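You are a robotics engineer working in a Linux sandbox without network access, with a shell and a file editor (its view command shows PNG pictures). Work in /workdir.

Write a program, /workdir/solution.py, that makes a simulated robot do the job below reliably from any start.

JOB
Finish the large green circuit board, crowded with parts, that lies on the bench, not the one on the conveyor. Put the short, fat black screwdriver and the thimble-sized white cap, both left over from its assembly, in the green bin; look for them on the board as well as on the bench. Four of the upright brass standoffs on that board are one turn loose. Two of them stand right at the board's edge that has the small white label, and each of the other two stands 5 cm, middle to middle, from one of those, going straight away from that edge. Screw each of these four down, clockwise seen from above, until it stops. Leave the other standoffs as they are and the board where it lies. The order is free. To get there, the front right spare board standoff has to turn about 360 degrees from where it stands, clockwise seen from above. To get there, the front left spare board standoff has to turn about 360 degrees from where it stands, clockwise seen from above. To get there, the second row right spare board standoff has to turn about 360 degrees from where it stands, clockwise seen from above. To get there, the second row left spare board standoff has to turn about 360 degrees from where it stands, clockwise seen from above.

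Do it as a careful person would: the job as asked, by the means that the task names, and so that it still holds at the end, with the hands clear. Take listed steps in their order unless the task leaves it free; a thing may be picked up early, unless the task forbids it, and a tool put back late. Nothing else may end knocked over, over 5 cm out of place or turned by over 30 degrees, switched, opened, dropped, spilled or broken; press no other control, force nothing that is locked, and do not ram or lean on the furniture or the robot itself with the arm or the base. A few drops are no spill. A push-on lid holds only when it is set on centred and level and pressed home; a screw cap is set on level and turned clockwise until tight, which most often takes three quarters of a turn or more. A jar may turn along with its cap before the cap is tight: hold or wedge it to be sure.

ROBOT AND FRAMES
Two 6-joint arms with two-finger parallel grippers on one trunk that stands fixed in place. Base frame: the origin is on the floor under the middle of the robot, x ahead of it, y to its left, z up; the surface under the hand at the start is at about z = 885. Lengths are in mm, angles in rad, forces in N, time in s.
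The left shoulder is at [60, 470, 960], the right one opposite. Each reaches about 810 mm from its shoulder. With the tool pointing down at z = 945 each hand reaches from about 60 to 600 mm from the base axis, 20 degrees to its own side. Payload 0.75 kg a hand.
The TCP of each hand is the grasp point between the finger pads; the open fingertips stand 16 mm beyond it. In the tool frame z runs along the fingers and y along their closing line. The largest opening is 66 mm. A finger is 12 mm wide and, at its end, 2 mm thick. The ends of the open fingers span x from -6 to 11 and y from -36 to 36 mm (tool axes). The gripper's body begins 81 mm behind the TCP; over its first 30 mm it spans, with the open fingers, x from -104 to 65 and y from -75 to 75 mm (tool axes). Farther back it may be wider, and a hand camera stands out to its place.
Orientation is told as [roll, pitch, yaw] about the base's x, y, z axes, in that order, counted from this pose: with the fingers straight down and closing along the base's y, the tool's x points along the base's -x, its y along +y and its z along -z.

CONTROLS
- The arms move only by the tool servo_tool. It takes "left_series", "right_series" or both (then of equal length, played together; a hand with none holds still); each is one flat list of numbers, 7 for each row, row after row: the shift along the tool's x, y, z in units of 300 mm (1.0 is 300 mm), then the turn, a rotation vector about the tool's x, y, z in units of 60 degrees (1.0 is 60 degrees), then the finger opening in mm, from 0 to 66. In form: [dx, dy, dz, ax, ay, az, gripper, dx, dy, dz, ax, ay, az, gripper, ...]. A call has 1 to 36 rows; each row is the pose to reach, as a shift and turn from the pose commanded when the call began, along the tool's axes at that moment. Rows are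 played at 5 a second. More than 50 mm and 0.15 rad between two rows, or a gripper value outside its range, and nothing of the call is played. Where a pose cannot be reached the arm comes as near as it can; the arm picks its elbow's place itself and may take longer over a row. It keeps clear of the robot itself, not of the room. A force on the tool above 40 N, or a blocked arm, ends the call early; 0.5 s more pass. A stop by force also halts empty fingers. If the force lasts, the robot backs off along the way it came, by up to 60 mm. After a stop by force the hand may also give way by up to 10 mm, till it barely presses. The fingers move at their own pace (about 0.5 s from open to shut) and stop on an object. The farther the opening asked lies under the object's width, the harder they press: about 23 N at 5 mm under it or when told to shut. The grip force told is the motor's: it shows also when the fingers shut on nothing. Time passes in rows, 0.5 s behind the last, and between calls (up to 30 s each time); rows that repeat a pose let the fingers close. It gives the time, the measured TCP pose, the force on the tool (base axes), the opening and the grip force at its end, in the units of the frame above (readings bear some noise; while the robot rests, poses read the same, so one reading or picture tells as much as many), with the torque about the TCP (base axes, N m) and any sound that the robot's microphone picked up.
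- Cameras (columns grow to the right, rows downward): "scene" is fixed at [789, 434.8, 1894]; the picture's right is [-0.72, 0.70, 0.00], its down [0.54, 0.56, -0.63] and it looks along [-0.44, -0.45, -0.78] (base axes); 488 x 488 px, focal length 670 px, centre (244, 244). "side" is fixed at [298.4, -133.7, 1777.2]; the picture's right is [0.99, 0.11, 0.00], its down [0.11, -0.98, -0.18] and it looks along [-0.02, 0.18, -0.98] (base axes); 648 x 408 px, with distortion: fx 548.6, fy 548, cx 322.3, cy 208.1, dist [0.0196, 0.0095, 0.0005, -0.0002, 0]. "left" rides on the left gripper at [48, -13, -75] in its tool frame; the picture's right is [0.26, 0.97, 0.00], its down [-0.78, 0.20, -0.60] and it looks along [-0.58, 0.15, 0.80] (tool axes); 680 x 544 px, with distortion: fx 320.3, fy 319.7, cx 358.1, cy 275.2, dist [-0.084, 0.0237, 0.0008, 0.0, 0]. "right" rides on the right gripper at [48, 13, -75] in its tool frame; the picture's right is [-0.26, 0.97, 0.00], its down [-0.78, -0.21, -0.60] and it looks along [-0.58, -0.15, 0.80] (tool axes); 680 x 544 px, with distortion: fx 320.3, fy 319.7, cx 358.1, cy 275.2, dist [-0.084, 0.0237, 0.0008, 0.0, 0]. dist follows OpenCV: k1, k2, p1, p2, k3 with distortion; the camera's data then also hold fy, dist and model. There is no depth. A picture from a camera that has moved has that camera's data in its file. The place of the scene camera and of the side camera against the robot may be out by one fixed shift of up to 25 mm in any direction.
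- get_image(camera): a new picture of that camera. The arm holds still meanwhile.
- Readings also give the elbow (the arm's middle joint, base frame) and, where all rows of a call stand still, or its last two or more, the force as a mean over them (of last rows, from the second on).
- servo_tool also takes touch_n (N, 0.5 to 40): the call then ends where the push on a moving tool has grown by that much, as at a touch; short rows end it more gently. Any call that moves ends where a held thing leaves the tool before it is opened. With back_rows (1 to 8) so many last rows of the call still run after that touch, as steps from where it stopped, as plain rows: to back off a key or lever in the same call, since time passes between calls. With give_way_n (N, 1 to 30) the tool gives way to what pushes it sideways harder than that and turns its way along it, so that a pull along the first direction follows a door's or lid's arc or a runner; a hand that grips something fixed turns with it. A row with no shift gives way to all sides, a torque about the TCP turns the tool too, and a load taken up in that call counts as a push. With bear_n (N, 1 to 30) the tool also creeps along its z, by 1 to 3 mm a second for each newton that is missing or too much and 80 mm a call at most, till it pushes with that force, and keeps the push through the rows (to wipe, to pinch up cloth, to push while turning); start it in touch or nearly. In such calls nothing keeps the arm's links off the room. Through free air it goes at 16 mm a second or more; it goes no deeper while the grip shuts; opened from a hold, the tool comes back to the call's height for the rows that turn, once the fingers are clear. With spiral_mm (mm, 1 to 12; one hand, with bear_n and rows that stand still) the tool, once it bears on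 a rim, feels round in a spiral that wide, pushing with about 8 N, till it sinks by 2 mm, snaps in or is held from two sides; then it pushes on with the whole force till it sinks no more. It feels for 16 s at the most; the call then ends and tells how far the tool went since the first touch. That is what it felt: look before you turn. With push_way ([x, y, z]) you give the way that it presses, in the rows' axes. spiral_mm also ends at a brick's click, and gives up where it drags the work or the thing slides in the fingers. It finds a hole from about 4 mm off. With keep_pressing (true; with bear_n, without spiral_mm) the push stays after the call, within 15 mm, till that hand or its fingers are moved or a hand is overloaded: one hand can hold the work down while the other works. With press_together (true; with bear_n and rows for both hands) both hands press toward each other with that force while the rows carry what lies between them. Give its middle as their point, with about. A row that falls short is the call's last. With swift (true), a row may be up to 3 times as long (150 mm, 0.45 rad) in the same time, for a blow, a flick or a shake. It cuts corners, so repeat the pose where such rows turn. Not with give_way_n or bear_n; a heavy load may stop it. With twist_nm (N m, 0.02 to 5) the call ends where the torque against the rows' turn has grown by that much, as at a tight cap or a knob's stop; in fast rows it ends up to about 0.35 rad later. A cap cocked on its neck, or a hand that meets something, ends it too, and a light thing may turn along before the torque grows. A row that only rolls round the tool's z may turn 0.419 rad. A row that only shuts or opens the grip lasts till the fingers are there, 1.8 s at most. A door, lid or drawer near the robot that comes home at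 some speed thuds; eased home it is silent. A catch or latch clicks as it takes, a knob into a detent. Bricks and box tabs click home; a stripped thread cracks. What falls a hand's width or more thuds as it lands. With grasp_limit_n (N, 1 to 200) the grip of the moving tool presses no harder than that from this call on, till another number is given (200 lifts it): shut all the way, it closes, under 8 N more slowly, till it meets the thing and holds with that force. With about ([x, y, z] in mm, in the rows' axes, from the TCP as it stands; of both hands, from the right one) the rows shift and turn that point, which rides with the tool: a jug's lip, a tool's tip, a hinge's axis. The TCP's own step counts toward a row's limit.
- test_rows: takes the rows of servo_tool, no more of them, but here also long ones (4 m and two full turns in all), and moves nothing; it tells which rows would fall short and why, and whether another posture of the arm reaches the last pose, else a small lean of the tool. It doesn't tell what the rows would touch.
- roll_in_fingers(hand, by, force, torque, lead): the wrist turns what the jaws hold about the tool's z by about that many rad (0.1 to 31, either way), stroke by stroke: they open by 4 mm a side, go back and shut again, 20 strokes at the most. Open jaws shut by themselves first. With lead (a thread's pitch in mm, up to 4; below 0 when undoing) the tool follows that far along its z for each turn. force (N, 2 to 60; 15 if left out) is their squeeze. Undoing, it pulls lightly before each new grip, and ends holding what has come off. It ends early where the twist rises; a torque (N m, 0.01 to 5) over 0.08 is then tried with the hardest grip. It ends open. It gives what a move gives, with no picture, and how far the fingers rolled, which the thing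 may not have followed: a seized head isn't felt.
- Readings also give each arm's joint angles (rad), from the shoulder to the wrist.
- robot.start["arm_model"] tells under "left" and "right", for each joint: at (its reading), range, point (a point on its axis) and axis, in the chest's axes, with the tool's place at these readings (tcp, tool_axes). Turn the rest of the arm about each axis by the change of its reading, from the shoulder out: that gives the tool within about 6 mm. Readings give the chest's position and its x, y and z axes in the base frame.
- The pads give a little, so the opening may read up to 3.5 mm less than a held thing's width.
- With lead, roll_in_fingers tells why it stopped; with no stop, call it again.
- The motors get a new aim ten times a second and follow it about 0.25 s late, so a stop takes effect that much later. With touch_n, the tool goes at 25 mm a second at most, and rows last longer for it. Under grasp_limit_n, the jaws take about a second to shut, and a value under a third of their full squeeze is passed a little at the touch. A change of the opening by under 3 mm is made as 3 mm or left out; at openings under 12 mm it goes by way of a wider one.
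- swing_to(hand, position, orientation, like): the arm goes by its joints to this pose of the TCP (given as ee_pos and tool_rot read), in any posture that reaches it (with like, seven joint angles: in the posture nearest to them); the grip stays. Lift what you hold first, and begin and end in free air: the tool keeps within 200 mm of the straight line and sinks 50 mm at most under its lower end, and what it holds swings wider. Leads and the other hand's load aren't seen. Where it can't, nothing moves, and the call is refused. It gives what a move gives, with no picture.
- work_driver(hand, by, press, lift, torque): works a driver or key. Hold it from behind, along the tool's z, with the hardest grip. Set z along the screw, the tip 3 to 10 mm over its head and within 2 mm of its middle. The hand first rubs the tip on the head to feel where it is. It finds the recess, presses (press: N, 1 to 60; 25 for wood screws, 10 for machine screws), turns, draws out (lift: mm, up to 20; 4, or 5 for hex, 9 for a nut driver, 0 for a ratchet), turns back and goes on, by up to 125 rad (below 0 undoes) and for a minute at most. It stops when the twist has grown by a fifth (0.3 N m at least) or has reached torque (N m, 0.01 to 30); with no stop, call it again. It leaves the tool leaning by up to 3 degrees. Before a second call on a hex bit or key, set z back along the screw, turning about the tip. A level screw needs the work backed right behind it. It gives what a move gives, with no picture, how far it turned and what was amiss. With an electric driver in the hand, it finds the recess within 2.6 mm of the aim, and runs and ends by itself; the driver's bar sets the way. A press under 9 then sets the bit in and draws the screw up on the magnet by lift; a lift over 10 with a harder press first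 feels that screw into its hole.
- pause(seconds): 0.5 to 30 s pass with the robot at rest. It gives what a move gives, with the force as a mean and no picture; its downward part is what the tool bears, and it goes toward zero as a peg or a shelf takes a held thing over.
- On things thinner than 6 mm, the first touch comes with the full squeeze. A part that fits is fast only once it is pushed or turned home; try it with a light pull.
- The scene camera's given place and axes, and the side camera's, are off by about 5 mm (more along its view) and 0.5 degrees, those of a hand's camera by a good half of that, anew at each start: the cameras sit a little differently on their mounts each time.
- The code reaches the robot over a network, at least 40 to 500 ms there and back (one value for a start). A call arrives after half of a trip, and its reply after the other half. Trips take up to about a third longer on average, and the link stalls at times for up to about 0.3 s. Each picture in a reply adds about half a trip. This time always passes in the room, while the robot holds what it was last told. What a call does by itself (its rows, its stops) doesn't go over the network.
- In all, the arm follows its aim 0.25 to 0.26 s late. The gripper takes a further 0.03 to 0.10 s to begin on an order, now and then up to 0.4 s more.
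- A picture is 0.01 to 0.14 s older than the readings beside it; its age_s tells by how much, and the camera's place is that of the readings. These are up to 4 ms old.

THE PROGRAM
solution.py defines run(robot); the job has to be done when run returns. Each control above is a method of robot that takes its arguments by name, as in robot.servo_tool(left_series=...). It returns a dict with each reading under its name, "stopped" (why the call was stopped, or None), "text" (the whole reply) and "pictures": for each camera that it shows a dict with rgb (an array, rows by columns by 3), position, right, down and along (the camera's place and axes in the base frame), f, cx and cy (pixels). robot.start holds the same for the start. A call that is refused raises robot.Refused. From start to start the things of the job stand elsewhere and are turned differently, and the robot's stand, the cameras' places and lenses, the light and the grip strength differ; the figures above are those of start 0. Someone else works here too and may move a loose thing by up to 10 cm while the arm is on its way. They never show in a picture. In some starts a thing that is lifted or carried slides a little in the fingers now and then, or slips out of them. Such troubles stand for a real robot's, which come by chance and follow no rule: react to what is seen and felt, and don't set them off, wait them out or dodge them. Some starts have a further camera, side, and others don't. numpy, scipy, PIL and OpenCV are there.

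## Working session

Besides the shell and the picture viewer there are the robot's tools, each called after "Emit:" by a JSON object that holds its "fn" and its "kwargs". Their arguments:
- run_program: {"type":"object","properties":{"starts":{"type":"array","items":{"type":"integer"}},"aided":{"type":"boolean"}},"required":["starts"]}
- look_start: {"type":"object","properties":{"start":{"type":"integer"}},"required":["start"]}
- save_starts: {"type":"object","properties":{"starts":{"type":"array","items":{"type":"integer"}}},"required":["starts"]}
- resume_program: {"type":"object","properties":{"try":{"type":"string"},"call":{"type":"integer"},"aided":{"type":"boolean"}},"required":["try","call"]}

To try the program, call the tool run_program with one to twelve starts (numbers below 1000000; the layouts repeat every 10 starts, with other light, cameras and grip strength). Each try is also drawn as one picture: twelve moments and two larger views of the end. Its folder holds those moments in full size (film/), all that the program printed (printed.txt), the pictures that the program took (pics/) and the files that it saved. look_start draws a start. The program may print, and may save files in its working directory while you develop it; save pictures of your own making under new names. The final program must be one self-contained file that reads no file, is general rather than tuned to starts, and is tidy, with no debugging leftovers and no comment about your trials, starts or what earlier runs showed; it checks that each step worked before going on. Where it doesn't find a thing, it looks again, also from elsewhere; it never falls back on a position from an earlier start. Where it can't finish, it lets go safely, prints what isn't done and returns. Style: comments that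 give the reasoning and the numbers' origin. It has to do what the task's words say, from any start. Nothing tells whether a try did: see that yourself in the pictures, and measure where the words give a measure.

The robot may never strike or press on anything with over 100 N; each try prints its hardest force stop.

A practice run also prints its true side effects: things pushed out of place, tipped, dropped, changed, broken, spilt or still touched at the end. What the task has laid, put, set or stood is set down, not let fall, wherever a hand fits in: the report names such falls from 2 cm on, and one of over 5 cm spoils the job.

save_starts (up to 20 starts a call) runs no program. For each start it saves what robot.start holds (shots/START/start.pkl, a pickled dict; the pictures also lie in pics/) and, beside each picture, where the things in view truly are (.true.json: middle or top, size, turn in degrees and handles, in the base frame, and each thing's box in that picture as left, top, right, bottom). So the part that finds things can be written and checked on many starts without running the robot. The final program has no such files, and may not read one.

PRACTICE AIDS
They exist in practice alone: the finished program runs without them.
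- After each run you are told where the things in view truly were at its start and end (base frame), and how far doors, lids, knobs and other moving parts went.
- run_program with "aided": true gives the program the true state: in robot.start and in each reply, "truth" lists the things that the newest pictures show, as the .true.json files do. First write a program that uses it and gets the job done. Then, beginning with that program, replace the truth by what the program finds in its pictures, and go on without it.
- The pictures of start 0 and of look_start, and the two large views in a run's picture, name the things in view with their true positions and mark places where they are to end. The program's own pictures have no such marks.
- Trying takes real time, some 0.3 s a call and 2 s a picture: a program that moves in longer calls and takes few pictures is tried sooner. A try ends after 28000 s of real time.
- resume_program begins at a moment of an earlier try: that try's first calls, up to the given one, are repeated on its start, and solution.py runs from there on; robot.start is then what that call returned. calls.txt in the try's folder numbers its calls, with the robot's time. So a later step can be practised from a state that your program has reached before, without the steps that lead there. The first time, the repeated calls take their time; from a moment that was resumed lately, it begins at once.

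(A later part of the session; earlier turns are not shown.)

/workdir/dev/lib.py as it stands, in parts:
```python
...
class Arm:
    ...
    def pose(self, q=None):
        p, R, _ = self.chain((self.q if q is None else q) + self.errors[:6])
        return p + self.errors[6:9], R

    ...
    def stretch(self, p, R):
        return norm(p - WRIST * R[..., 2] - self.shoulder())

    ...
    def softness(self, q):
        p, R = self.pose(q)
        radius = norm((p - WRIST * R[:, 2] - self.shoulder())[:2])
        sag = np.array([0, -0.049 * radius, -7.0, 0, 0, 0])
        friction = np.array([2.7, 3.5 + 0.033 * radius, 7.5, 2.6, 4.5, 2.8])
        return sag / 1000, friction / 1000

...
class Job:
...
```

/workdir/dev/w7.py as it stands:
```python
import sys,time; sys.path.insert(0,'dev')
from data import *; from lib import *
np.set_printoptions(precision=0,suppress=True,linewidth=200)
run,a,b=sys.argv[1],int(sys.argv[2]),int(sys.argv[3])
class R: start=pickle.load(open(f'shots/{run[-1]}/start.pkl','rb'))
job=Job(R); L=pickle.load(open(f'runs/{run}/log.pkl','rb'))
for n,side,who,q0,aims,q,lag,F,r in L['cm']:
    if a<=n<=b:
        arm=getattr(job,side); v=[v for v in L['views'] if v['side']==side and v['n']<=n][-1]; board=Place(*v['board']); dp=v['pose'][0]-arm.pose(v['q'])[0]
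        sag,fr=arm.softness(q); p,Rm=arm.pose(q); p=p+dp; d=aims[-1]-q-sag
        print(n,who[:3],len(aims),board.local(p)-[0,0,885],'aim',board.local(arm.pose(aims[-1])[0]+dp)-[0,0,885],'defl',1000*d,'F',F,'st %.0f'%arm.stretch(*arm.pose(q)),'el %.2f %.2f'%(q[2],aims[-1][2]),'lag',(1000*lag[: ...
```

Emit:
{"fn": "run_program", "kwargs": {"starts": [46,47,48,49,50,55], "aided": true}}

```text
start 46: the program ran to its end; ended at 565 s after 332 calls; force stops 0; side effects: none; picture: runs/017_start46/film.png
truly, at the start (base frame, mm): stubby screwdriver middle [410.0, 70.0, 903.0], turned -90.0 degrees; green pass bin top [319.0, -228.0, 888.0], turned 6.0 degrees; front right spare board standoff middle [261.0, -8.0, 903.0], turned to 1080.0 degrees (shut 0.0, open 1440.0); front left spare board standoff middle [264.0, 147.0, 903.0], turned to 1080.0 degrees (shut 0.0, open 1440.0); second row right spare board standoff middle [314.0, -6.0, 903.0], turned to 1080.0 degrees (shut 0.0, open 1440.0); second row left spare board standoff middle [314.0, 152.0, 903.0], turned to 1080.0 degrees (shut 0.0, open 1440.0); white dust cap middle [463.0, -58.0, 894.0], turned -33.0 degrees; third row left spare board standoff middle [364.0, 150.0, 902.0], turned to 1440.0 degrees (shut 0.0, open 1440.0); left edge near spare board standoff middle [356.0, 208.0, 902.0], turned to 1440.0 degrees (shut 0.0, open 1440.0); left edge far spare board standoff middle [397.0, 208.0, 902.0], turned to 1440.0 degrees (shut 0.0, open 1440.0); spare circuit board middle [380.0, 100.0, 902.0], turned -90.0 degrees; second row middle spare board standoff middle [291.0, 64.0, 902.0], turned to 1440.0 degrees (shut 0.0, open 1440.0); third row right spare board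 standoff middle [368.0, 64.0, 902.0], turned to 1440.0 degrees (shut 0.0, open 1440.0); green pass bin middle [320.0, -228.0, 907.0], turned 6.0 degrees; rear left spare board standoff middle [479.0, 143.0, 902.0], turned to 1440.0 degrees (shut 0.0, open 1440.0); rear right spare board standoff middle [482.0, -8.0, 902.0], turned to 1440.0 degrees (shut 0.0, open 1440.0)
truly, at the end (base frame, mm): stubby screwdriver middle [305.0, -231.0, 904.0], turned -172.0 degrees; green pass bin top [319.0, -228.0, 888.0], turned 6.0 degrees; front right spare board standoff middle [258.0, -5.0, 902.0], turned to 1440.0 degrees (shut 0.0, open 1440.0); front left spare board standoff middle [262.0, 149.0, 902.0], turned to 1440.0 degrees (shut 0.0, open 1440.0); second row right spare board standoff middle [311.0, -4.0, 902.0], turned to 1440.0 degrees (shut 0.0, open 1440.0); second row left spare board standoff middle [312.0, 154.0, 902.0], turned to 1440.0 degrees (shut 0.0, open 1440.0); white dust cap middle [372.0, -222.0, 897.0], turned 109.0 degrees; green pass bin middle [320.0, -228.0, 907.0], turned 6.0 degrees; left edge near spare board standoff middle [355.0, 209.0, 902.0], turned to 1440.0 degrees (shut 0.0, open 1440.0); left edge far spare board standoff middle [396.0, 209.0, 902.0], turned to 1440.0 degrees (shut 0.0, open 1440.0); third row left spare board standoff middle [363.0, 151.0, 902.0], turned to 1440.0 degrees (shut 0.0, open 1440.0); spare circuit board middle [378.0, 101.0, 902.0], turned -91.0 degrees; amber standoff driver middle [573.0, 380.0, 913.0], turned 180.0 degrees; second row middle spare board standoff middle [289.0, 66.0, 902.0], turned to 1440.0 degrees (shut 0.0, open 1440.0); rear left spare board standoff middle [477.0, 144.0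, 902.0], turned to 1440.0 degrees (shut 0.0, open 1440.0); driver spindle middle [555.0, 494.0, 916.0], slid to -0.0 (shut 0.0, open 8.0)
truly, parts that move: front right spare board standoff turns from 0 (shut) to 1440 (open) degrees: 1080 at the start, 1080 to 1440 on the way, 1440 at the end; front left spare board standoff turns from 0 (shut) to 1440 (open) degrees: 1080 at the start, 1080 to 1440 on the way, 1440 at the end; second row right spare board standoff turns from 0 (shut) to 1440 (open) degrees: 1080 at the start, 1080 to 1440 on the way, 1440 at the end; second row left spare board standoff turns from 0 (shut) to 1440 (open) degrees: 1080 at the start, 1079.8 to 1440 on the way, 1440 at the end; third row left spare board standoff turns from 0 (shut) to 1440 (open) degrees: 1440 at the start, 1440 to 1440 on the way, 1440 at the end; left edge near spare board standoff turns from 0 (shut) to 1440 (open) degrees: 1440 at the start, 1440 to 1440 on the way, 1440 at the end; left edge far spare board standoff turns from 0 (shut) to 1440 (open) degrees: 1440 at the start, 1440 to 1440 on the way, 1440 at the end; second row middle spare board standoff turns from 0 (shut) to 1440 (open) degrees: 1440 at the start, 1440 to 1440 on the way, 1440 at the end
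cal 36; cal 37; front right 1440.0 1 2; second row right 1440.0 -1 -1; front left 1440.0 0 -4; second row left 1440.0 -1 0;    none bin 243   none screwdriver 245   relay ('0.34', array([269.2, -92.1, 914.2]))
   relay ('0.34', array([269.3, -91.3, 916.3]))
   mv driver 264 -92 901 t 0;   bin_spot w33 ('0.26', array([ 3.8, -0. ]), 'pitch 0 tilt 0')
   mv driver 306 -232 956 t 1;   mv driver 305 -231 904 t 0;   ERR cap 305 ['stow', 'pick'] [-4.6 -5.7] 0 score 0.84
solution.py:1297: RuntimeWarning: invalid value encountered in arccos
  r=_bs(self,arm,grip); print('   bin_spot w%.0f'%grip.width,r and ('%.2f'%r[0],self.bin.local(r[1])[:2],'pitch %.0f tilt %.0f'%(np.degrees(np.arccos(-r[2][2,2])),np.degrees(grip.tilt(r[2]))))); return r
   bin_spot w17 ('0.47', array([50.1, -0. ]), 'pitch nan tilt 9')
   mv st cap 372 -222 947 t 10;   mv st cap 372 -222 897 t 0;All four standoffs are tight; the screwdriver and the cap are in the bin.
cpu 28

start 47: the program ran to its end; ended at 591 s after 356 calls; force stops 0; side effects: none; picture: runs/017_start47/film.png
truly, at the start (base frame, mm): stubby screwdriver middle [460.0, 70.0, 903.0], turned -90.0 degrees; green pass bin top [423.0, -225.0, 888.0], turned 119.0 degrees; front right spare board standoff middle [311.0, -8.0, 903.0], turned to 1080.0 degrees (shut 0.0, open 1440.0); front left spare board standoff middle [314.0, 147.0, 903.0], turned to 1080.0 degrees (shut 0.0, open 1440.0); second row right spare board standoff middle [364.0, -6.0, 903.0], turned to 1080.0 degrees (shut 0.0, open 1440.0); second row left spare board standoff middle [364.0, 152.0, 903.0], turned to 1080.0 degrees (shut 0.0, open 1440.0); white dust cap middle [510.0, -53.0, 894.0], turned -88.0 degrees; second row middle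 spare board standoff middle [341.0, 64.0, 902.0], turned to 1440.0 degrees (shut 0.0, open 1440.0); green pass bin middle [422.0, -224.0, 907.0], turned 119.0 degrees; third row left spare board standoff middle [414.0, 150.0, 902.0], turned to 1440.0 degrees (shut 0.0, open 1440.0); third row right spare board standoff middle [418.0, 64.0, 902.0], turned to 1440.0 degrees (shut 0.0, open 1440.0); left edge near spare board standoff middle [406.0, 208.0, 902.0], turned to 1440.0 degrees (shut 0.0, open 1440.0); spare circuit board middle [430.0, 100.0, 902.0], turned -90.0 degrees; left edge far spare board standoff middle [447.0, 208.0, 902.0], turned to 1440.0 degrees (shut 0.0, open 1440.0); rear right spare board standoff middle [532.0, -8.0, 902.0], turned to 1440.0 degrees (shut 0.0, open 1440.0); rear left spare board standoff middle [529.0, 143.0, 902.0], turned to 1440.0 degrees (shut 0.0, open 1440.0)
truly, at the end (base frame, mm): stubby screwdriver middle [412.0, -212.0, 904.0], turned 121.0 degrees; green pass bin top [423.0, -225.0, 888.0], turned 119.0 degrees; front right spare board standoff middle [309.0, -3.0, 902.0], turned to 1440.0 degrees (shut 0.0, open 1440.0); front left spare board standoff middle [315.0, 151.0, 902.0], turned to 1440.0 degrees (shut 0.0, open 1440.0); second row right spare board standoff middle [362.0, -2.0, 902.0], turned to 1440.0 degrees (shut 0.0, open 1440.0); second row left spare board standoff middle [365.0, 155.0, 902.0], turned to 1440.0 degrees (shut 0.0, open 1440.0); white dust cap middle [449.0, -269.0, 897.0], turned 168.0 degrees; left edge near spare board standoff middle [408.0, 211.0, 902.0], turned to 1440.0 degrees (shut 0.0, open 1440.0); green pass bin middle [423.0, -224.0, 907.0], turned 119.0 degrees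; left edge far spare board standoff middle [449.0, 210.0, 902.0], turned to 1440.0 degrees (shut 0.0, open 1440.0); third row left spare board standoff middle [416.0, 153.0, 902.0], turned to 1440.0 degrees (shut 0.0, open 1440.0); second row middle spare board standoff middle [341.0, 68.0, 902.0], turned to 1440.0 degrees (shut 0.0, open 1440.0); spare circuit board middle [430.0, 102.0, 902.0], turned -91.0 degrees; third row right spare board standoff middle [418.0, 66.0, 902.0], turned to 1440.0 degrees (shut 0.0, open 1440.0); rear left spare board standoff middle [530.0, 144.0, 902.0], turned to 1440.0 degrees (shut 0.0, open 1440.0)
truly, parts that move: front right spare board standoff turns from 0 (shut) to 1440 (open) degrees: 1080 at the start, 1080 to 1440 on the way, 1440 at the end; front left spare board standoff turns from 0 (shut) to 1440 (open) degrees: 1080 at the start, 1080 to 1440 on the way, 1440 at the end; second row right spare board standoff turns from 0 (shut) to 1440 (open) degrees: 1080 at the start, 1080 to 1440 on the way, 1440 at the end; second row left spare board standoff turns from 0 (shut) to 1440 (open) degrees: 1080 at the start, 1080 to 1440 on the way, 1440 at the end; second row middle spare board standoff turns from 0 (shut) to 1440 (open) degrees: 1440 at the start, 1440 to 1440 on the way, 1440 at the end; third row left spare board standoff turns from 0 (shut) to 1440 (open) degrees: 1440 at the start, 1440 to 1440 on the way, 1440 at the end; third row right spare board standoff turns from 0 (shut) to 1440 (open) degrees: 1440 at the start, 1440 to 1440 on the way, 1440 at the end; left edge near spare board standoff turns from 0 (shut) to 1440 (open) degrees: 1440 at the start, 1440 to 1440 on the way, 1440 at the end
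cal 34; cal 37; front right 1440.0 1 1;    ease stroke right 145 [0.3 1.5 2.5] pitch 4
second row right 1440.0 2 2; front left 1440.0 -1 2; second row left 1440.0 1 5;    none bin 262   none screwdriver 264   relay ('0.52', array([315. , -55.1, 917.8]))
   relay ('0.52', array([315. , -55.4, 917.1]))
   mv driver 318 -86 901 t 0;   bin_spot w33 ('0.26', array([-4.2, -0. ]), 'pitch 0 tilt 0')
   mv driver 412 -212 958 t 1;   mv driver 412 -212 904 t 0;   bin_spot w17 ('0.39', array([-54.8,  -0. ]), 'pitch 0 tilt 18')
   mv st cap 446 -269 949 t 18;   mv st cap 449 -269 897 t 0;All four standoffs are tight; the screwdriver and the cap are in the bin.
cpu 28

start 48: the program ran to its end; ended at 619 s after 337 calls; force stops 0; side effects: none; picture: runs/017_start48/film.png
truly, at the start (base frame, mm): stubby screwdriver middle [460.0, 20.0, 903.0], turned -90.0 degrees; green pass bin top [331.0, -285.0, 888.0], turned -87.0 degrees; front right spare board standoff middle [311.0, -58.0, 903.0], turned to 1080.0 degrees (shut 0.0, open 1440.0); front left spare board standoff middle [314.0, 97.0, 903.0], turned to 1080.0 degrees (shut 0.0, open 1440.0); second row right spare board standoff middle [364.0, -56.0, 903.0], turned to 1080.0 degrees (shut 0.0, open 1440.0); second row left spare board standoff middle [364.0, 102.0, 903.0], turned to 1080.0 degrees (shut 0.0, open 1440.0); white dust cap middle [520.0, -214.0, 894.0], turned 2.0 degrees; second row middle spare board standoff middle [341.0, 14.0, 902.0], turned to 1440.0 degrees (shut 0.0, open 1440.0); green pass bin middle [331.0, -286.0, 907.0], turned -87.0 degrees; third row left spare board standoff middle [414.0, 100.0, 902.0], turned to 1440.0 degrees (shut 0.0, open 1440.0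); left edge near spare board standoff middle [406.0, 158.0, 902.0], turned to 1440.0 degrees (shut 0.0, open 1440.0); spare circuit board middle [430.0, 50.0, 902.0], turned -90.0 degrees; third row right spare board standoff middle [418.0, 14.0, 902.0], turned to 1440.0 degrees (shut 0.0, open 1440.0); left edge far spare board standoff middle [447.0, 158.0, 902.0], turned to 1440.0 degrees (shut 0.0, open 1440.0); rear left spare board standoff middle [529.0, 93.0, 902.0], turned to 1440.0 degrees (shut 0.0, open 1440.0); rear right spare board standoff middle [532.0, -58.0, 902.0], turned to 1440.0 degrees (shut 0.0, open 1440.0)
truly, at the end (base frame, mm): stubby screwdriver middle [330.0, -268.0, 904.0], turned 95.0 degrees; green pass bin top [331.0, -285.0, 888.0], turned -87.0 degrees; front right spare board standoff middle [308.0, -53.0, 902.0], turned to 1440.0 degrees (shut 0.0, open 1440.0); front left spare board standoff middle [313.0, 102.0, 902.0], turned to 1440.0 degrees (shut 0.0, open 1440.0); second row right spare board standoff middle [361.0, -52.0, 902.0], turned to 1440.0 degrees (shut 0.0, open 1440.0); second row left spare board standoff middle [364.0, 106.0, 902.0], turned to 1440.0 degrees (shut 0.0, open 1440.0); white dust cap middle [334.0, -335.0, 897.0], turned 70.0 degrees; green pass bin middle [331.0, -287.0, 907.0], turned -87.0 degrees; left edge near spare board standoff middle [407.0, 161.0, 902.0], turned to 1440.0 degrees (shut 0.0, open 1440.0); left edge far spare board standoff middle [448.0, 160.0, 902.0], turned to 1440.0 degrees (shut 0.0, open 1440.0); third row left spare board standoff middle [414.0, 103.0, 902.0], turned to 1440.0 degrees (shut 0.0, open 1440.0); amber standoff driver middle [623.0, 330.0, 913.0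], turned -180.0 degrees; driver spindle middle [605.0, 445.0, 916.0], slid to -0.0 (shut 0.0, open 8.0); spare circuit board middle [429.0, 52.0, 902.0], turned -91.0 degrees; second row middle spare board standoff middle [339.0, 18.0, 902.0], turned to 1440.0 degrees (shut 0.0, open 1440.0); rear left spare board standoff middle [528.0, 94.0, 902.0], turned to 1440.0 degrees (shut 0.0, open 1440.0)
truly, parts that move: front right spare board standoff turns from 0 (shut) to 1440 (open) degrees: 1080 at the start, 1080 to 1440 on the way, 1440 at the end; front left spare board standoff turns from 0 (shut) to 1440 (open) degrees: 1080 at the start, 1080 to 1440 on the way, 1440 at the end; second row right spare board standoff turns from 0 (shut) to 1440 (open) degrees: 1080 at the start, 1080 to 1440 on the way, 1440 at the end; second row left spare board standoff turns from 0 (shut) to 1440 (open) degrees: 1080 at the start, 1079.7 to 1440 on the way, 1440 at the end; second row middle spare board standoff turns from 0 (shut) to 1440 (open) degrees: 1440 at the start, 1440 to 1440 on the way, 1440 at the end; third row left spare board standoff turns from 0 (shut) to 1440 (open) degrees: 1440 at the start, 1440 to 1440 on the way, 1440 at the end; left edge near spare board standoff turns from 0 (shut) to 1440 (open) degrees: 1440 at the start, 1440 to 1440 on the way, 1440 at the end; third row right spare board standoff turns from 0 (shut) to 1440 (open) degrees: 1440 at the start, 1440 to 1440 on the way, 1440 at the end
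cal 31; cal 32; front right 1440.0 6 5; second row right 1440.0 4 4; front left 1440.0 1 1; second row left 1440.0 7 6;    none bin 243   none screwdriver 245   relay ('0.67', array([ 342.6, -128. ,  918.4]))
   bin_spot w34 ('0.71', array([0.6, 0.1]), 'pitch 12 tilt 21')
   STOP call 265 stopped in row 15 (right hand): the held thing left the tool; the commanded pose is now the measured one
   TROUBLE the right arm was stopped in row 15 (right hand): the held thing left the tool; the commanded pose is now the measured one
   mv driver 382 -94 901 t 0;   bin_spot w34 ('0.17', array([5.8, 0. ]), 'pitch 0 tilt 1')
   mv driver 330 -268 963 t 1;   mv driver 330 -268 904 t 0;   ease pick right 320 [3.9 3.2 7.3] pitch 0
   bin_spot w9 ('0.16', array([43.3,  0. ]), 'pitch 3 tilt 2')
   mv st cap 334 -337 952 t 3;   mv st cap 334 -335 897 t 0;All four standoffs are tight; the screwdriver and the cap are in the bin.
cpu 24

start 49: the program ran to its end; ended at 536 s after 337 calls; force stops 0; side effects: none; picture: runs/017_start49/film.png
truly, at the start (base frame, mm): stubby screwdriver middle [410.0, 20.0, 903.0], turned -90.0 degrees; green pass bin top [397.0, -197.0, 888.0], turned 7.0 degrees; front right spare board standoff middle [261.0, -58.0, 903.0], turned to 1080.0 degrees (shut 0.0, open 1440.0); front left spare board standoff middle [264.0, 97.0, 903.0], turned to 1080.0 degrees (shut 0.0, open 1440.0); second row right spare board standoff middle [314.0, -56.0, 903.0], turned to 1080.0 degrees (shut 0.0, open 1440.0); second row left spare board standoff middle [314.0, 102.0, 903.0], turned to 1080.0 degrees (shut 0.0, open 1440.0); white dust cap middle [438.0, -88.0, 894.0], turned -103.0 degrees; second row middle spare board standoff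 middle [291.0, 14.0, 902.0], turned to 1440.0 degrees (shut 0.0, open 1440.0); third row left spare board standoff middle [364.0, 100.0, 902.0], turned to 1440.0 degrees (shut 0.0, open 1440.0); third row right spare board standoff middle [368.0, 14.0, 902.0], turned to 1440.0 degrees (shut 0.0, open 1440.0); green pass bin middle [398.0, -197.0, 907.0], turned 7.0 degrees; spare circuit board middle [380.0, 50.0, 902.0], turned -90.0 degrees; left edge near spare board standoff middle [356.0, 158.0, 902.0], turned to 1440.0 degrees (shut 0.0, open 1440.0); left edge far spare board standoff middle [397.0, 158.0, 902.0], turned to 1440.0 degrees (shut 0.0, open 1440.0); rear left spare board standoff middle [479.0, 93.0, 902.0], turned to 1440.0 degrees (shut 0.0, open 1440.0); rear right spare board standoff middle [482.0, -58.0, 902.0], turned to 1440.0 degrees (shut 0.0, open 1440.0)
truly, at the end (base frame, mm): stubby screwdriver middle [373.0, -202.0, 904.0], turned -171.0 degrees; green pass bin top [397.0, -197.0, 888.0], turned 7.0 degrees; front right spare board standoff middle [260.0, -54.0, 902.0], turned to 1440.0 degrees (shut 0.0, open 1440.0); front left spare board standoff middle [264.0, 101.0, 902.0], turned to 1440.0 degrees (shut 0.0, open 1440.0); second row right spare board standoff middle [313.0, -53.0, 902.0], turned to 1440.0 degrees (shut 0.0, open 1440.0); second row left spare board standoff middle [314.0, 105.0, 902.0], turned to 1440.0 degrees (shut 0.0, open 1440.0); white dust cap middle [442.0, -192.0, 897.0], turned 25.0 degrees; green pass bin middle [399.0, -197.0, 907.0], turned 7.0 degrees; left edge near spare board standoff middle [357.0, 161.0, 902.0], turned to 1440.0 degrees (shut 0.0, open 1440.0); left edge far spare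 board standoff middle [398.0, 160.0, 902.0], turned to 1440.0 degrees (shut 0.0, open 1440.0); third row left spare board standoff middle [365.0, 103.0, 902.0], turned to 1440.0 degrees (shut 0.0, open 1440.0); amber standoff driver middle [573.0, 330.0, 913.0], turned -180.0 degrees; spare circuit board middle [380.0, 52.0, 902.0], turned -91.0 degrees; rear left spare board standoff middle [479.0, 95.0, 902.0], turned to 1440.0 degrees (shut 0.0, open 1440.0); second row middle spare board standoff middle [290.0, 18.0, 902.0], turned to 1440.0 degrees (shut 0.0, open 1440.0); third row right spare board standoff middle [367.0, 17.0, 902.0], turned to 1440.0 degrees (shut 0.0, open 1440.0)
truly, parts that move: front right spare board standoff turns from 0 (shut) to 1440 (open) degrees: 1080 at the start, 1080 to 1440 on the way, 1440 at the end; front left spare board standoff turns from 0 (shut) to 1440 (open) degrees: 1080 at the start, 1080 to 1440 on the way, 1440 at the end; second row right spare board standoff turns from 0 (shut) to 1440 (open) degrees: 1080 at the start, 1080 to 1440 on the way, 1440 at the end; second row left spare board standoff turns from 0 (shut) to 1440 (open) degrees: 1080 at the start, 1079.6 to 1440 on the way, 1440 at the end; second row middle spare board standoff turns from 0 (shut) to 1440 (open) degrees: 1440 at the start, 1440 to 1440 on the way, 1440 at the end; third row left spare board standoff turns from 0 (shut) to 1440 (open) degrees: 1440 at the start, 1440 to 1440 on the way, 1440 at the end; third row right spare board standoff turns from 0 (shut) to 1440 (open) degrees: 1440 at the start, 1440 to 1440 on the way, 1440 at the end; left edge near spare board standoff turns from 0 (shut) to 1440 (open) degrees: 1440 at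 the start, 1440 to 1440 on the way, 1440 at the end
cal 36; cal 35;    ease stroke right 46 [0.7 2.3 3.3] pitch 0
front right 1440.0 -0 -2;    ease stroke right 133 [-1.4 -1.2 -2.6] pitch 0
second row right 1440.0 1 -0; front left 1440.0 -3 -1; second row left 1440.0 -1 0;    none screwdriver 273   bin_spot w34 ('0.50', array([0.3, 0. ]), 'pitch 12 tilt 12')
   mv driver 379 -203 962 t 13;   mv driver 373 -202 904 t 0;   ease pick right 319 [-1.1 -1.3 -2.5] pitch 0
solution.py:1297: RuntimeWarning: invalid value encountered in arccos
  r=_bs(self,arm,grip); print('   bin_spot w%.0f'%grip.width,r and ('%.2f'%r[0],self.bin.local(r[1])[:2],'pitch %.0f tilt %.0f'%(np.degrees(np.arccos(-r[2][2,2])),np.degrees(grip.tilt(r[2]))))); return r
   bin_spot w17 ('0.00', array([42.5,  0. ]), 'pitch nan tilt 0')
   mv st cap 442 -193 947 t 1;   mv st cap 442 -192 897 t 0;All four standoffs are tight; the screwdriver and the cap are in the bin.
cpu 20

start 50: the program ran to its end; ended at 763 s after 443 calls; force stops 0; side effects: none; picture: runs/017_start50/film.png
truly, at the start (base frame, mm): stubby screwdriver middle [460.0, 70.0, 903.0], turned -90.0 degrees; green pass bin top [353.0, -125.0, 888.0], turned 13.0 degrees; front right spare board standoff middle [311.0, -8.0, 903.0], turned to 1080.0 degrees (shut 0.0, open 1440.0); front left spare board standoff middle [314.0, 147.0, 903.0], turned to 1080.0 degrees (shut 0.0, open 1440.0); second row right spare board standoff middle [364.0, -6.0, 903.0], turned to 1080.0 degrees (shut 0.0, open 1440.0); second row left spare board standoff middle [364.0, 152.0, 903.0], turned to 1080.0 degrees (shut 0.0, open 1440.0); white dust cap middle [493.0, -75.0, 894.0], turned 72.0 degrees; second row middle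 spare board standoff middle [341.0, 64.0, 902.0], turned to 1440.0 degrees (shut 0.0, open 1440.0); green pass bin middle [354.0, -125.0, 907.0], turned 13.0 degrees; third row left spare board standoff middle [414.0, 150.0, 902.0], turned to 1440.0 degrees (shut 0.0, open 1440.0); left edge near spare board standoff middle [406.0, 208.0, 902.0], turned to 1440.0 degrees (shut 0.0, open 1440.0); third row right spare board standoff middle [418.0, 64.0, 902.0], turned to 1440.0 degrees (shut 0.0, open 1440.0); spare circuit board middle [430.0, 100.0, 902.0], turned -90.0 degrees; left edge far spare board standoff middle [447.0, 208.0, 902.0], turned to 1440.0 degrees (shut 0.0, open 1440.0); rear left spare board standoff middle [529.0, 143.0, 902.0], turned to 1440.0 degrees (shut 0.0, open 1440.0); rear right spare board standoff middle [532.0, -8.0, 902.0], turned to 1440.0 degrees (shut 0.0, open 1440.0)
truly, at the end (base frame, mm): stubby screwdriver middle [343.0, -127.0, 904.0], turned 13.0 degrees; green pass bin top [353.0, -125.0, 888.0], turned 13.0 degrees; front right spare board standoff middle [307.0, 0.0, 902.0], turned to 1440.0 degrees (shut 0.0, open 1440.0); front left spare board standoff middle [314.0, 154.0, 902.0], turned to 1440.0 degrees (shut 0.0, open 1440.0); second row right spare board standoff middle [360.0, 0.0, 902.0], turned to 1440.0 degrees (shut 0.0, open 1440.0); second row left spare board standoff middle [364.0, 158.0, 902.0], turned to 1440.0 degrees (shut 0.0, open 1440.0); white dust cap middle [385.0, -141.0, 897.0], turned -43.0 degrees; left edge near spare board standoff middle [407.0, 213.0, 902.0], turned to 1440.0 degrees (shut 0.0, open 1440.0); green pass bin middle [354.0, -125.0, 907.0], turned 13.0 degrees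; left edge far spare board standoff middle [448.0, 212.0, 902.0], turned to 1440.0 degrees (shut 0.0, open 1440.0); third row left spare board standoff middle [415.0, 155.0, 902.0], turned to 1440.0 degrees (shut 0.0, open 1440.0); second row middle spare board standoff middle [339.0, 70.0, 902.0], turned to 1440.0 degrees (shut 0.0, open 1440.0); spare circuit board middle [429.0, 104.0, 902.0], turned -91.0 degrees; third row right spare board standoff middle [416.0, 68.0, 902.0], turned to 1440.0 degrees (shut 0.0, open 1440.0); rear left spare board standoff middle [529.0, 145.0, 902.0], turned to 1440.0 degrees (shut 0.0, open 1440.0); amber standoff driver middle [623.0, 380.0, 913.0], turned -180.0 degrees
truly, parts that move: front right spare board standoff turns from 0 (shut) to 1440 (open) degrees: 1080 at the start, 1080 to 1440 on the way, 1440 at the end; front left spare board standoff turns from 0 (shut) to 1440 (open) degrees: 1080 at the start, 1079.9 to 1440 on the way, 1440 at the end; second row right spare board standoff turns from 0 (shut) to 1440 (open) degrees: 1080 at the start, 1080 to 1440 on the way, 1440 at the end; second row left spare board standoff turns from 0 (shut) to 1440 (open) degrees: 1080 at the start, 1080 to 1440 on the way, 1440 at the end; second row middle spare board standoff turns from 0 (shut) to 1440 (open) degrees: 1440 at the start, 1440 to 1440 on the way, 1440 at the end; third row left spare board standoff turns from 0 (shut) to 1440 (open) degrees: 1440 at the start, 1440 to 1440 on the way, 1440 at the end; left edge near spare board standoff turns from 0 (shut) to 1440 (open) degrees: 1440 at the start, 1440 to 1440 on the way, 1440 at the end; third row right spare board standoff turns from 0 (shut) to 1440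 (open) degrees: 1440 at the start, 1440 to 1440 on the way, 1440 at the end
cal 34; cal 32; front right 1440.0 -3 -4;    ease stroke right 132 [1.3 1.3 6.7] pitch 5
second row right 1440.0 -2;    TROUBLE the standoff was not held through the stroke
   ease straddle right 145 [-0.7 -0.2 -3.5] pitch 6
second row right 1440.0 -1 1; front left 1440.0 -7 -7; second row left 1440.0 -6 -2;    none bin 274   relay ('3.24', array([311.5, -32.1, 917.8]))
   ease pick right 294 [1.2 2.  6.8] pitch 42
   bin_spot w34 ('0.72', array([-38.3,  -0. ]), 'pitch 27 tilt 16')
   mv driver 336 -127 972 t 15;   mv driver 343 -126 904 t 0;   bin_spot w17 ('0.26', array([ 28. , -26.1]), 'pitch 12 tilt 0')
   mv st cap 385 -143 950 t 0;   TROUBLE the bin is no longer where it was
   mv st cap 491 -73 894 t 0;   bin_spot w17 ('0.27', array([ 28. , -25.1]), 'pitch 9 tilt 3')
   mv st cap 386 -143 949 t 3;   TROUBLE the bin is no longer where it was
   mv st cap 488 -71 894 t 0;   bin_spot w17 ('0.27', array([ 28. , -25.3]), 'pitch 12 tilt 0')
   mv st cap 386 -144 949 t 0;   TROUBLE the bin is no longer where it was
   mv st cap 487 -69 894 t 0;   bin_spot w17 ('0.30', array([ 28. , -26.4]), 'pitch 3 tilt 9')
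   mv st cap 385 -142 948 t 9;   mv st cap 385 -141 897 t 0;All four standoffs are tight; the screwdriver and the cap are in the bin.
cpu 38

start 55: the program ran to its end; ended at 762 s after 462 calls; force stops 0; side effects: none; picture: runs/017_start55/film.png
truly, at the start (base frame, mm): stubby screwdriver middle [410.0, 120.0, 903.0], turned -90.0 degrees; green pass bin top [338.0, -101.0, 888.0], turned -60.0 degrees; front right spare board standoff middle [261.0, 42.0, 903.0], turned to 1080.0 degrees (shut 0.0, open 1440.0); front left spare board standoff middle [264.0, 197.0, 903.0], turned to 1080.0 degrees (shut 0.0, open 1440.0); second row right spare board standoff middle [314.0, 44.0, 903.0], turned to 1080.0 degrees (shut 0.0, open 1440.0); second row left spare board standoff middle [314.0, 202.0, 903.0], turned to 1080.0 degrees (shut 0.0, open 1440.0); white dust cap middle [452.0, 3.0, 894.0], turned -89.0 degrees; green pass bin middle [339.0, -102.0, 907.0], turned -60.0 degrees; second row middle spare board standoff middle [291.0, 114.0, 902.0], turned to 1440.0 degrees (shut 0.0, open 1440.0); third row left spare board standoff middle [364.0, 200.0, 902.0], turned to 1440.0 degrees (shut 0.0, open 1440.0); left edge near spare board standoff middle [356.0, 258.0, 902.0], turned to 1440.0 degrees (shut 0.0, open 1440.0); third row right spare board standoff middle [368.0, 114.0, 902.0], turned to 1440.0 degrees (shut 0.0, open 1440.0); spare circuit board middle [380.0, 150.0, 902.0], turned -90.0 degrees; left edge far spare board standoff middle [397.0, 258.0, 902.0], turned to 1440.0 degrees (shut 0.0, open 1440.0); rear right spare board standoff middle [482.0, 42.0, 902.0], turned to 1440.0 degrees (shut 0.0, open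 1440.0); rear left spare board standoff middle [479.0, 193.0, 902.0], turned to 1440.0 degrees (shut 0.0, open 1440.0)
truly, at the end (base frame, mm): stubby screwdriver middle [330.0, -86.0, 904.0], turned -58.0 degrees; green pass bin top [338.0, -101.0, 888.0], turned -60.0 degrees; front right spare board standoff middle [259.0, 52.0, 902.0], turned to 1440.0 degrees (shut 0.0, open 1440.0); front left spare board standoff middle [266.0, 207.0, 902.0], turned to 1440.0 degrees (shut 0.0, open 1440.0); second row right spare board standoff middle [312.0, 52.0, 902.0], turned to 1440.0 degrees (shut 0.0, open 1440.0); second row left spare board standoff middle [316.0, 210.0, 902.0], turned to 1440.0 degrees (shut 0.0, open 1440.0); white dust cap middle [366.0, -146.0, 897.0], turned 149.0 degrees; left edge near spare board standoff middle [359.0, 265.0, 902.0], turned to 1440.0 degrees (shut 0.0, open 1440.0); third row left spare board standoff middle [366.0, 207.0, 902.0], turned to 1440.0 degrees (shut 0.0, open 1440.0); left edge far spare board standoff middle [400.0, 264.0, 902.0], turned to 1440.0 degrees (shut 0.0, open 1440.0); second row middle spare board standoff middle [291.0, 123.0, 902.0], turned to 1440.0 degrees (shut 0.0, open 1440.0); spare circuit board middle [381.0, 157.0, 902.0], turned -92.0 degrees; third row right spare board standoff middle [368.0, 121.0, 902.0], turned to 1440.0 degrees (shut 0.0, open 1440.0); rear left spare board standoff middle [481.0, 197.0, 902.0], turned to 1440.0 degrees (shut 0.0, open 1440.0); green pass bin middle [339.0, -102.0, 907.0], turned -60.0 degrees; amber standoff driver middle [573.0, 430.0, 913.0], turned -180.0 degrees
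truly, parts that move: front right spare board standoff turns from 0 (shut) to 1440 (open) degrees: 1080 at the start, 1079.6 to 1440 on the way, 1440 at the end; front left spare board standoff turns from 0 (shut) to 1440 (open) degrees: 1080 at the start, 1080 to 1440 on the way, 1440 at the end; second row right spare board standoff turns from 0 (shut) to 1440 (open) degrees: 1080 at the start, 1080 to 1440 on the way, 1440 at the end; second row left spare board standoff turns from 0 (shut) to 1440 (open) degrees: 1080 at the start, 1080 to 1440 on the way, 1440 at the end; second row middle spare board standoff turns from 0 (shut) to 1440 (open) degrees: 1440 at the start, 1440 to 1440 on the way, 1440 at the end; third row left spare board standoff turns from 0 (shut) to 1440 (open) degrees: 1440 at the start, 1440 to 1440 on the way, 1440 at the end; left edge near spare board standoff turns from 0 (shut) to 1440 (open) degrees: 1440 at the start, 1440 to 1440 on the way, 1440 at the end; third row right spare board standoff turns from 0 (shut) to 1440 (open) degrees: 1440 at the start, 1440 to 1440 on the way, 1440 at the end
cal 32; cal 19;    ease stroke left 43 [ 0.  -1.1  2.4] pitch 0
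front right 1440.0 -5 -5;    STOP call 162 stopped in row 4 (left hand): the held thing left the tool; the commanded pose is now the measured one
second row right 1440.0 -3;    TROUBLE the standoff was not held through the stroke
   mv driver 412 126 903 t 0;second row right 1440.0 1 -3; cal 33; cal 30; front left 1080.0;    TROUBLE the standoff was not where it should be
front left 1440.0 -9 -8; second row left 1440.0 -3 -5;    none bin 344   relay ('1.35', array([274.9,  24.7, 911. ]))
   bin_spot w35 ('0.78', array([-1.2,  0.1]), 'pitch 21 tilt 22')
   STOP call 366 stopped in row 6 (right hand): the held thing left the tool; the commanded pose is now the measured one
   TROUBLE the right arm was stopped in row 6 (right hand): the held thing left the tool; the commanded pose is now the measured one
   mv driver 408 136 904 t 12;   relay ('1.03', array([273.8,  35. , 912.3]))
   mv driver 256 -7 901 t 0;   bin_spot w33 ('0.26', array([-38.8,   0. ]), 'pitch 0 tilt 1')
   mv driver 329 -86 966 t 3;   mv driver 330 -86 904 t 0;   bin_spot w17 ('0.23', array([53., -0.]), 'pitch 18 tilt 1')
   mv st cap 366 -148 958 t 2;   ease set_down right 454 [1.1 2.3 0.9] pitch 18
   mv st cap 366 -146 897 t 0;All four standoffs are tight; the screwdriver and the cap are in the bin.
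cpu 44
```

```bash
cd /workdir; python dev/w7.py 017_start48 311 321 | cut -c1-150; echo; python dev/w7.py 017_start50 124 134| cut -c1-150; echo; python dev/w7.py 017_start50 286 295| cut -c1-150
```

```text
311 fin 2 [ 100. -262.   83.] aim [  97. -263.   98.] defl [ 1. -9. 17. -2.  1. -2.] F [23. 13.  4.] st 563 el 0.96 0.96 lag [0. 0. 0. 0.] None
312 fol 3 [ 100. -263.   62.] aim [  98. -267.   56.] defl [-1. 27. 26. -7. -7.  4.] F [3. 2. 7.] st 557 el 1.01 1.03 lag [0. 0. 0. 0.] None
313 fol 5 [  99. -264.   35.] aim [  97. -264.   28.] defl [ 4. 35. 12. -9.  2.  3.] F [4. 1. 6.] st 548 el 1.08 1.09 lag [0. 0. 0. 0.] None
314 fol 4 [  98. -263.   24.] aim [  97. -264.   17.] defl [ 3. 35. 15. -6. -6. -3.] F [4. 2. 6.] st 546 el 1.09 1.10 lag [0. 0. 0. 0.] None
315 fol 3 [  99. -264.   19.] aim [  98. -267.   12.] defl [-3. 32. 18. -6. -5. -0.] F [-1. -1.  4.] st 545 el 1.10 1.11 lag [0. 0. 0. 0.] None
316 fol 3 [ 101. -263.   25.] aim [ 102. -265.   38.] defl [-2.  1.  8. -5.  1.  4.] F [-7. -4. -7.] st 548 el 1.08 1.08 lag [0. 0. 0. 0.] None
317 fol 3 [ 102. -263.   29.] aim [ 101. -265.   44.] defl [ -1. -12.  25.  -4.  -8.   3.] F [23. 14.  0.] st 547 el 1.09 1.10 lag [0. 0. 0. 0.] None
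318 fol 4 [ 101. -262.   27.] aim [  98. -265.   20.] defl [ 0. 26. 29. -4. -8.  4.] F [0. 1. 4.] st 546 el 1.09 1.11 lag [0. 0. 0. 0.] None
319 fol 4 [ 100. -263.   23.] aim [  97. -264.   17.] defl [ 4. 26. 27. -8. -8.  4.] F [-1. -1.  4.] st 546 el 1.09 1.11 lag [0. 0. 0. 0.] None
320 rel 1 [ 102. -262.   27.] aim [ 103. -262.   39.] defl [-1. -1. 14.  1. -6. -1.] F [-6. -4. -6.] st 548 el 1.08 1.08 lag [0. 0. 0. 0.] None
321 fin 2 [ 103. -261.   28.] aim [ 103. -262.   39.] defl [ 1.  2. 13. -6. -0.  2.] F [11.  7. -1.] st 548 el 1.08 1.08 lag [0. 0. 0. 0.] None

124 rol 8 [ -67. -105.   43.] aim [ -66. -103.   59.] defl [-0.  1.  1. -0.  2.  3.] F [6. 7. 2.] st 565 el 0.93 0.93 lag [0. 0. 0. 0.] None
125 fin 2 [ -67. -105.   43.] aim [ -66. -103.   59.] defl [-0. -0.  3.  0.  0. -0.] F [-0. -0.  0.] st 565 el 0.93 0.93 lag [0. 0. 0. 0.] None
126 rol 8 [ -67. -104.   44.] aim [ -66. -103.   59.] defl [ -1.  -1.   7.   1.  -4. -11.] F [-5. -9. -4.] st 566 el 0.93 0.93 lag [0. 0. 0. 0.] None
128 fol 3 [ -68. -105.   44.] aim [ -67. -106.   57.] defl [-3.  2. 10.  2.  2. -5.] F [ 2.  4. -0.] st 566 el 0.93 0.93 lag [0. 0. 0. 0.] None
129 fol 3 [ -68. -105.   44.] aim [ -66. -106.   56.] defl [-4.  0. 14. -0. -7. -4.] F [ 8. 12.  5.] st 565 el 0.93 0.94 lag [0. 0. 0. 0.] None
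130 fol 3 [ -67. -107.   41.] aim [ -64. -107.   55.] defl [-2.  0. 10. -5. -4.  5.] F [ 9. 16.  5.] st 565 el 0.94 0.94 lag [0. 0. 0. 0.] None
131 fol 3 [ -66. -105.   47.] aim [ -66. -103.   62.] defl [ 4.  0.  5. -7. -4.  6.] F [-11. -17.  -7.] st 566 el 0.92 0.92 lag [0. 0. 0. 0.] None
132 rel 1 [ -66. -105.   49.] aim [ -65. -104.   64.] defl [-1. -1. 10.  1. -7. -1.] F [-12. -19.  -7.] st 567 el 0.91 0.92 lag [0. 0. 0. 0.] None
133 fin 2 [ -66. -105.   49.] aim [ -65. -104.   64.] defl [-1. -1. 10.  1. -8. -1.] F [ -9. -13.  -6.] st 567 el 0.91 0.92 lag [0. 0. 0. 0.] None
134 fin 2 [ -66. -105.   50.] aim [ -65. -104.   64.] defl [-1. -1. 12.  1. -9. -1.] F [-2. -3. -2.] st 568 el 0.91 0.92 lag [0. 0. 0. 0.] None

286 fol 2 [ 24. -19.  66.] aim [ 26. -17.  79.] defl [ -1.   9.  13.   5. -18.  -6.] F [-21. -23.  -3.] st 585 el 0.72 0.73 lag [0. 0. 0. 0.] None
287 fol 5 [ 27. -16.  34.] aim [ 30. -16.  42.] defl [-4. 20.  2.  2. -2. -0.] F [2. 3. 6.] st 582 el 0.75 0.75 lag [0. 0. 0. 0.] None
288 fol 2 [ 28. -16.  33.] aim [ 31. -17.  37.] defl [ -4.  20.  14.   0. -10. -10.] F [-4. -2.  6.] st 582 el 0.75 0.76 lag [0. 0. 0. 0.] None
289 fol 3 [ 31. -15.  31.] aim [ 31. -17.  31.] defl [ -1.  23.  15.  -7.   2. -13.] F [17. 17. 11.] st 581 el 0.77 0.78 lag [0. 0. 0. 0.] None
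290 fol 3 [ 30. -16.  30.] aim [ 26. -16.  42.] defl [  4.   2.  19.  -1.   7. -15.] F [13. 13.  3.] st 581 el 0.77 0.78 lag [0. 0. 0. 0.] None
291 fol 3 [ 30. -18.  26.] aim [ 26. -14.  44.] defl [ 6.  1. 11.  8.  1. -6.] F [17. 14.  4.] st 580 el 0.78 0.79 lag [0. 0. 0. 0.] None
292 fol 3 [ 27. -15.  32.] aim [ 26. -11.  52.] defl [ 4.  1.  6.  8. -7. -8.] F [-12. -15.  -3.] st 581 el 0.77 0.77 lag [0. 0. 0. 0.] None
293 fol 3 [ 28. -14.  31.] aim [ 31. -15.  48.] defl [ -3.  -4.  23.   0. -11.  -7.] F [16. 17.  5.] st 581 el 0.77 0.78 lag [0. 0. 0. 0.] None
294 rel 1 [ 29. -14.  34.] aim [ 30. -12.  54.] defl [ -0.   2.   5.   9.  -5. -11.] F [-7. -8. -0.] st 582 el 0.76 0.76 lag [0. 0. 0. 0.] None
295 fin 2 [ 28. -13.  35.] aim [ 30. -12.  54.] defl [-0.  2.  8.  1. -8. -2.] F [-16. -16.   0.] st 582 el 0.76 0.76 lag [0. 0. 0. 0.] None
```

```bash
cd /workdir; cat > dev/x8.py <<'E'
import sys,glob; sys.path.insert(0,'dev')
from data import *; from lib import *
np.set_printoptions(precision=0,suppress=True,linewidth=200)
for d in sorted(glob.glob(sys.argv[1])):
    run=d[5:]
    class R: start=pickle.load(open(f'shots/{run[-1]}/start.pkl','rb'))
    job=Job(R); L=pickle.load(open(f'{d}/log.pkl','rb')); rows=[]; stops={'left':0,'right':0}
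    for n,side,who,q0,aims,q,lag,F,r in L['cm']:
        arm=getattr(job,side)
        if r: stops[side]+=1; continue
        if who!='follow': continue
        sag,fr=arm.softness(q)
        for j in (1,2,4):
            dq=q[j]-q0[j]; way=np.sign(aims[-1][j]-aims[0][j] if len(aims)>3 else dq)
            if abs(dq)>0.004 and np.sign(dq)==way: rows.append((side=='left',stops[side],j,way,1000*(aims[-1][j]-q[j]-sag[j]),arm.stretch(*arm.pose(q)),n))
    rows=np.array(rows)
    for s in (0,1):
      for st in sorted(set(rows[rows[:,0]==s,1])):
        out=f'{run} {"RL"[s]} stops{st:.0f} '
        for j in (1,2,4):
            for w in (-1,1):
                x=rows[(rows[:,0]==s)&(rows[:,1]==st)&(rows[:,2]==j)&(rows[:,3]==w),4]
                out+=' %5.1f±%3.1f'%(np.median(x),1.48*np.median(abs(x-np.median(x)))) if len(x) else '    -     '
            out+=' |'
        print(out)
E
python dev/x8.py 'runs/01[67]_start*'
```

```text
016_start40 R stops0  -21.0±4.3  20.7±2.1 | -10.0±3.4   8.1±6.1 |  -3.0±4.8   5.7±4.3 |
016_start40 R stops1   -1.2±3.4  35.9±4.1 |  -3.9±5.5  14.7±6.7 |  -6.4±6.0   2.4±4.7 |
016_start40 L stops0  -13.5±5.3  17.2±2.8 |  -6.0±2.4   6.8±3.4 |  -3.8±5.4   4.5±3.6 |
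016_start41 R stops0  -16.3±4.6  19.6±4.3 |  -6.6±8.0   5.6±6.5 |  -5.0±4.2   5.2±4.6 |
016_start41 L stops0  -16.2±7.0  17.5±2.0 |  -4.6±4.8   6.4±4.3 |  -2.6±4.5   2.2±3.0 |
016_start42 R stops0  -23.7±5.9  16.1±3.6 |   1.5±8.5  10.5±7.1 |  -4.5±6.7   0.5±6.7 |
016_start42 L stops0  -15.5±2.8  18.2±1.8 |  -6.8±4.4   5.6±2.8 |  -2.9±3.3   4.4±4.0 |
016_start43 R stops0  -13.6±5.2  16.0±4.9 |  -6.8±5.0   8.8±4.1 |  -5.3±4.2   3.7±3.5 |
016_start43 L stops0  -14.9±11.2  16.2±1.9 |  -3.2±6.5   3.9±5.2 |  -3.0±3.5   1.6±5.3 |
016_start44 R stops0  -18.3±5.9  19.3±2.3 |  -8.8±5.4   8.1±5.4 |  -2.8±10.2   3.7±3.3 |
016_start44 L stops0  -18.9±6.7  16.9±4.6 |  -4.9±8.7   9.4±6.6 |  -4.3±6.1   2.1±5.5 |
016_start45 R stops0  -13.1±3.7  19.2±1.8 |  -7.6±2.7   5.6±7.5 |  -4.1±5.4   4.1±2.3 |
016_start45 R stops1   -5.4±1.7  23.2±1.8 |  -3.0±14.6   2.9±3.6 |   1.2±9.6   6.2±16.3 |
016_start45 R stops2   37.9±0.0    -      |  -9.7±0.0    -      |    -        7.0±0.0 |
016_start45 R stops3    9.8±0.6  23.2±12.1 |   5.1±28.4 -11.0±0.3 |  -4.6±16.2  22.7±0.3 |
016_start45 R stops4  -20.9±9.3  15.4±4.7 | -16.8±14.3   3.1±5.6 |   6.8±7.4  13.3±5.8 |
016_start45 R stops5    1.9±0.0  28.3±7.3 |  -4.2±13.7   6.1±0.0 |   1.4±0.0  -0.6±8.6 |
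016_start45 R stops6   11.6±0.0  44.6±0.8 | -10.2±1.8   6.0±0.0 |  -0.1±0.0   7.1±1.0 |
016_start45 R stops7    5.3±8.0  44.9±2.6 |  -9.6±8.6  11.0±9.0 |   0.2±4.8   5.3±6.3 |
016_start45 L stops0  -14.7±9.5  17.9±5.5 |  -9.7±6.9   3.1±5.5 |   0.7±5.6   4.8±5.7 |
017_start46 R stops0  -14.7±4.2  19.4±2.9 |  -8.0±4.2   4.6±4.0 |  -2.2±3.5   3.7±3.7 |
017_start46 L stops0  -11.9±5.7  16.4±1.1 |  -9.6±5.6   6.3±2.7 |  -3.4±4.8   4.9±4.2 |
017_start47 R stops0  -14.9±6.5  20.2±4.7 | -12.0±6.1   3.0±7.7 |  -0.6±4.8   5.4±4.0 |
017_start47 L stops0  -14.0±4.5  19.8±1.5 |  -7.4±3.8   5.5±2.8 |  -4.0±3.6   4.0±5.9 |
017_start48 R stops0  -13.6±4.3  18.2±4.8 | -12.1±6.6   6.7±4.6 |  -1.8±5.5   6.3±4.4 |
017_start48 R stops1    0.2±7.9  30.2±4.8 |  -3.1±6.2  12.0±3.8 |   0.5±6.3   6.6±3.0 |
017_start48 L stops0  -18.9±6.1  19.2±2.4 |  -7.2±4.7   7.8±3.9 |  -3.0±3.4   2.8±4.4 |
017_start49 R stops0  -14.4±3.8  20.0±3.8 |  -6.4±5.6   2.2±5.8 |  -2.8±4.5   4.3±3.9 |
017_start49 L stops0  -20.5±5.3  17.7±3.0 |  -4.6±4.2   7.6±2.0 |  -2.4±3.5   1.7±3.5 |
017_start50 R stops0  -21.9±7.4  16.7±4.7 |  -1.1±9.4  10.3±7.4 |  -4.2±6.1   1.7±5.8 |
017_start50 L stops0  -11.8±3.3  15.9±3.4 |  -6.5±5.3   8.3±5.7 |  -3.1±4.5   6.6±4.0 |
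017_start55 R stops0  -11.1±11.6  22.8±2.6 | -12.7±5.4   4.7±1.2 |  -4.9±5.9   3.3±2.4 |
017_start55 R stops1    5.6±6.2  38.3±4.0 | -17.4±5.5   9.5±6.0 |   0.1±6.4  14.2±3.2 |
017_start55 L stops0  -11.7±1.0  19.4±2.9 |  -4.8±6.6   6.1±5.5 |  -1.9±6.0   1.5±4.8 |
017_start55 L stops1   -8.2±6.7  15.9±5.7 |  -4.4±4.2   9.3±4.4 |  -4.9±3.8   2.8±3.0 |
```

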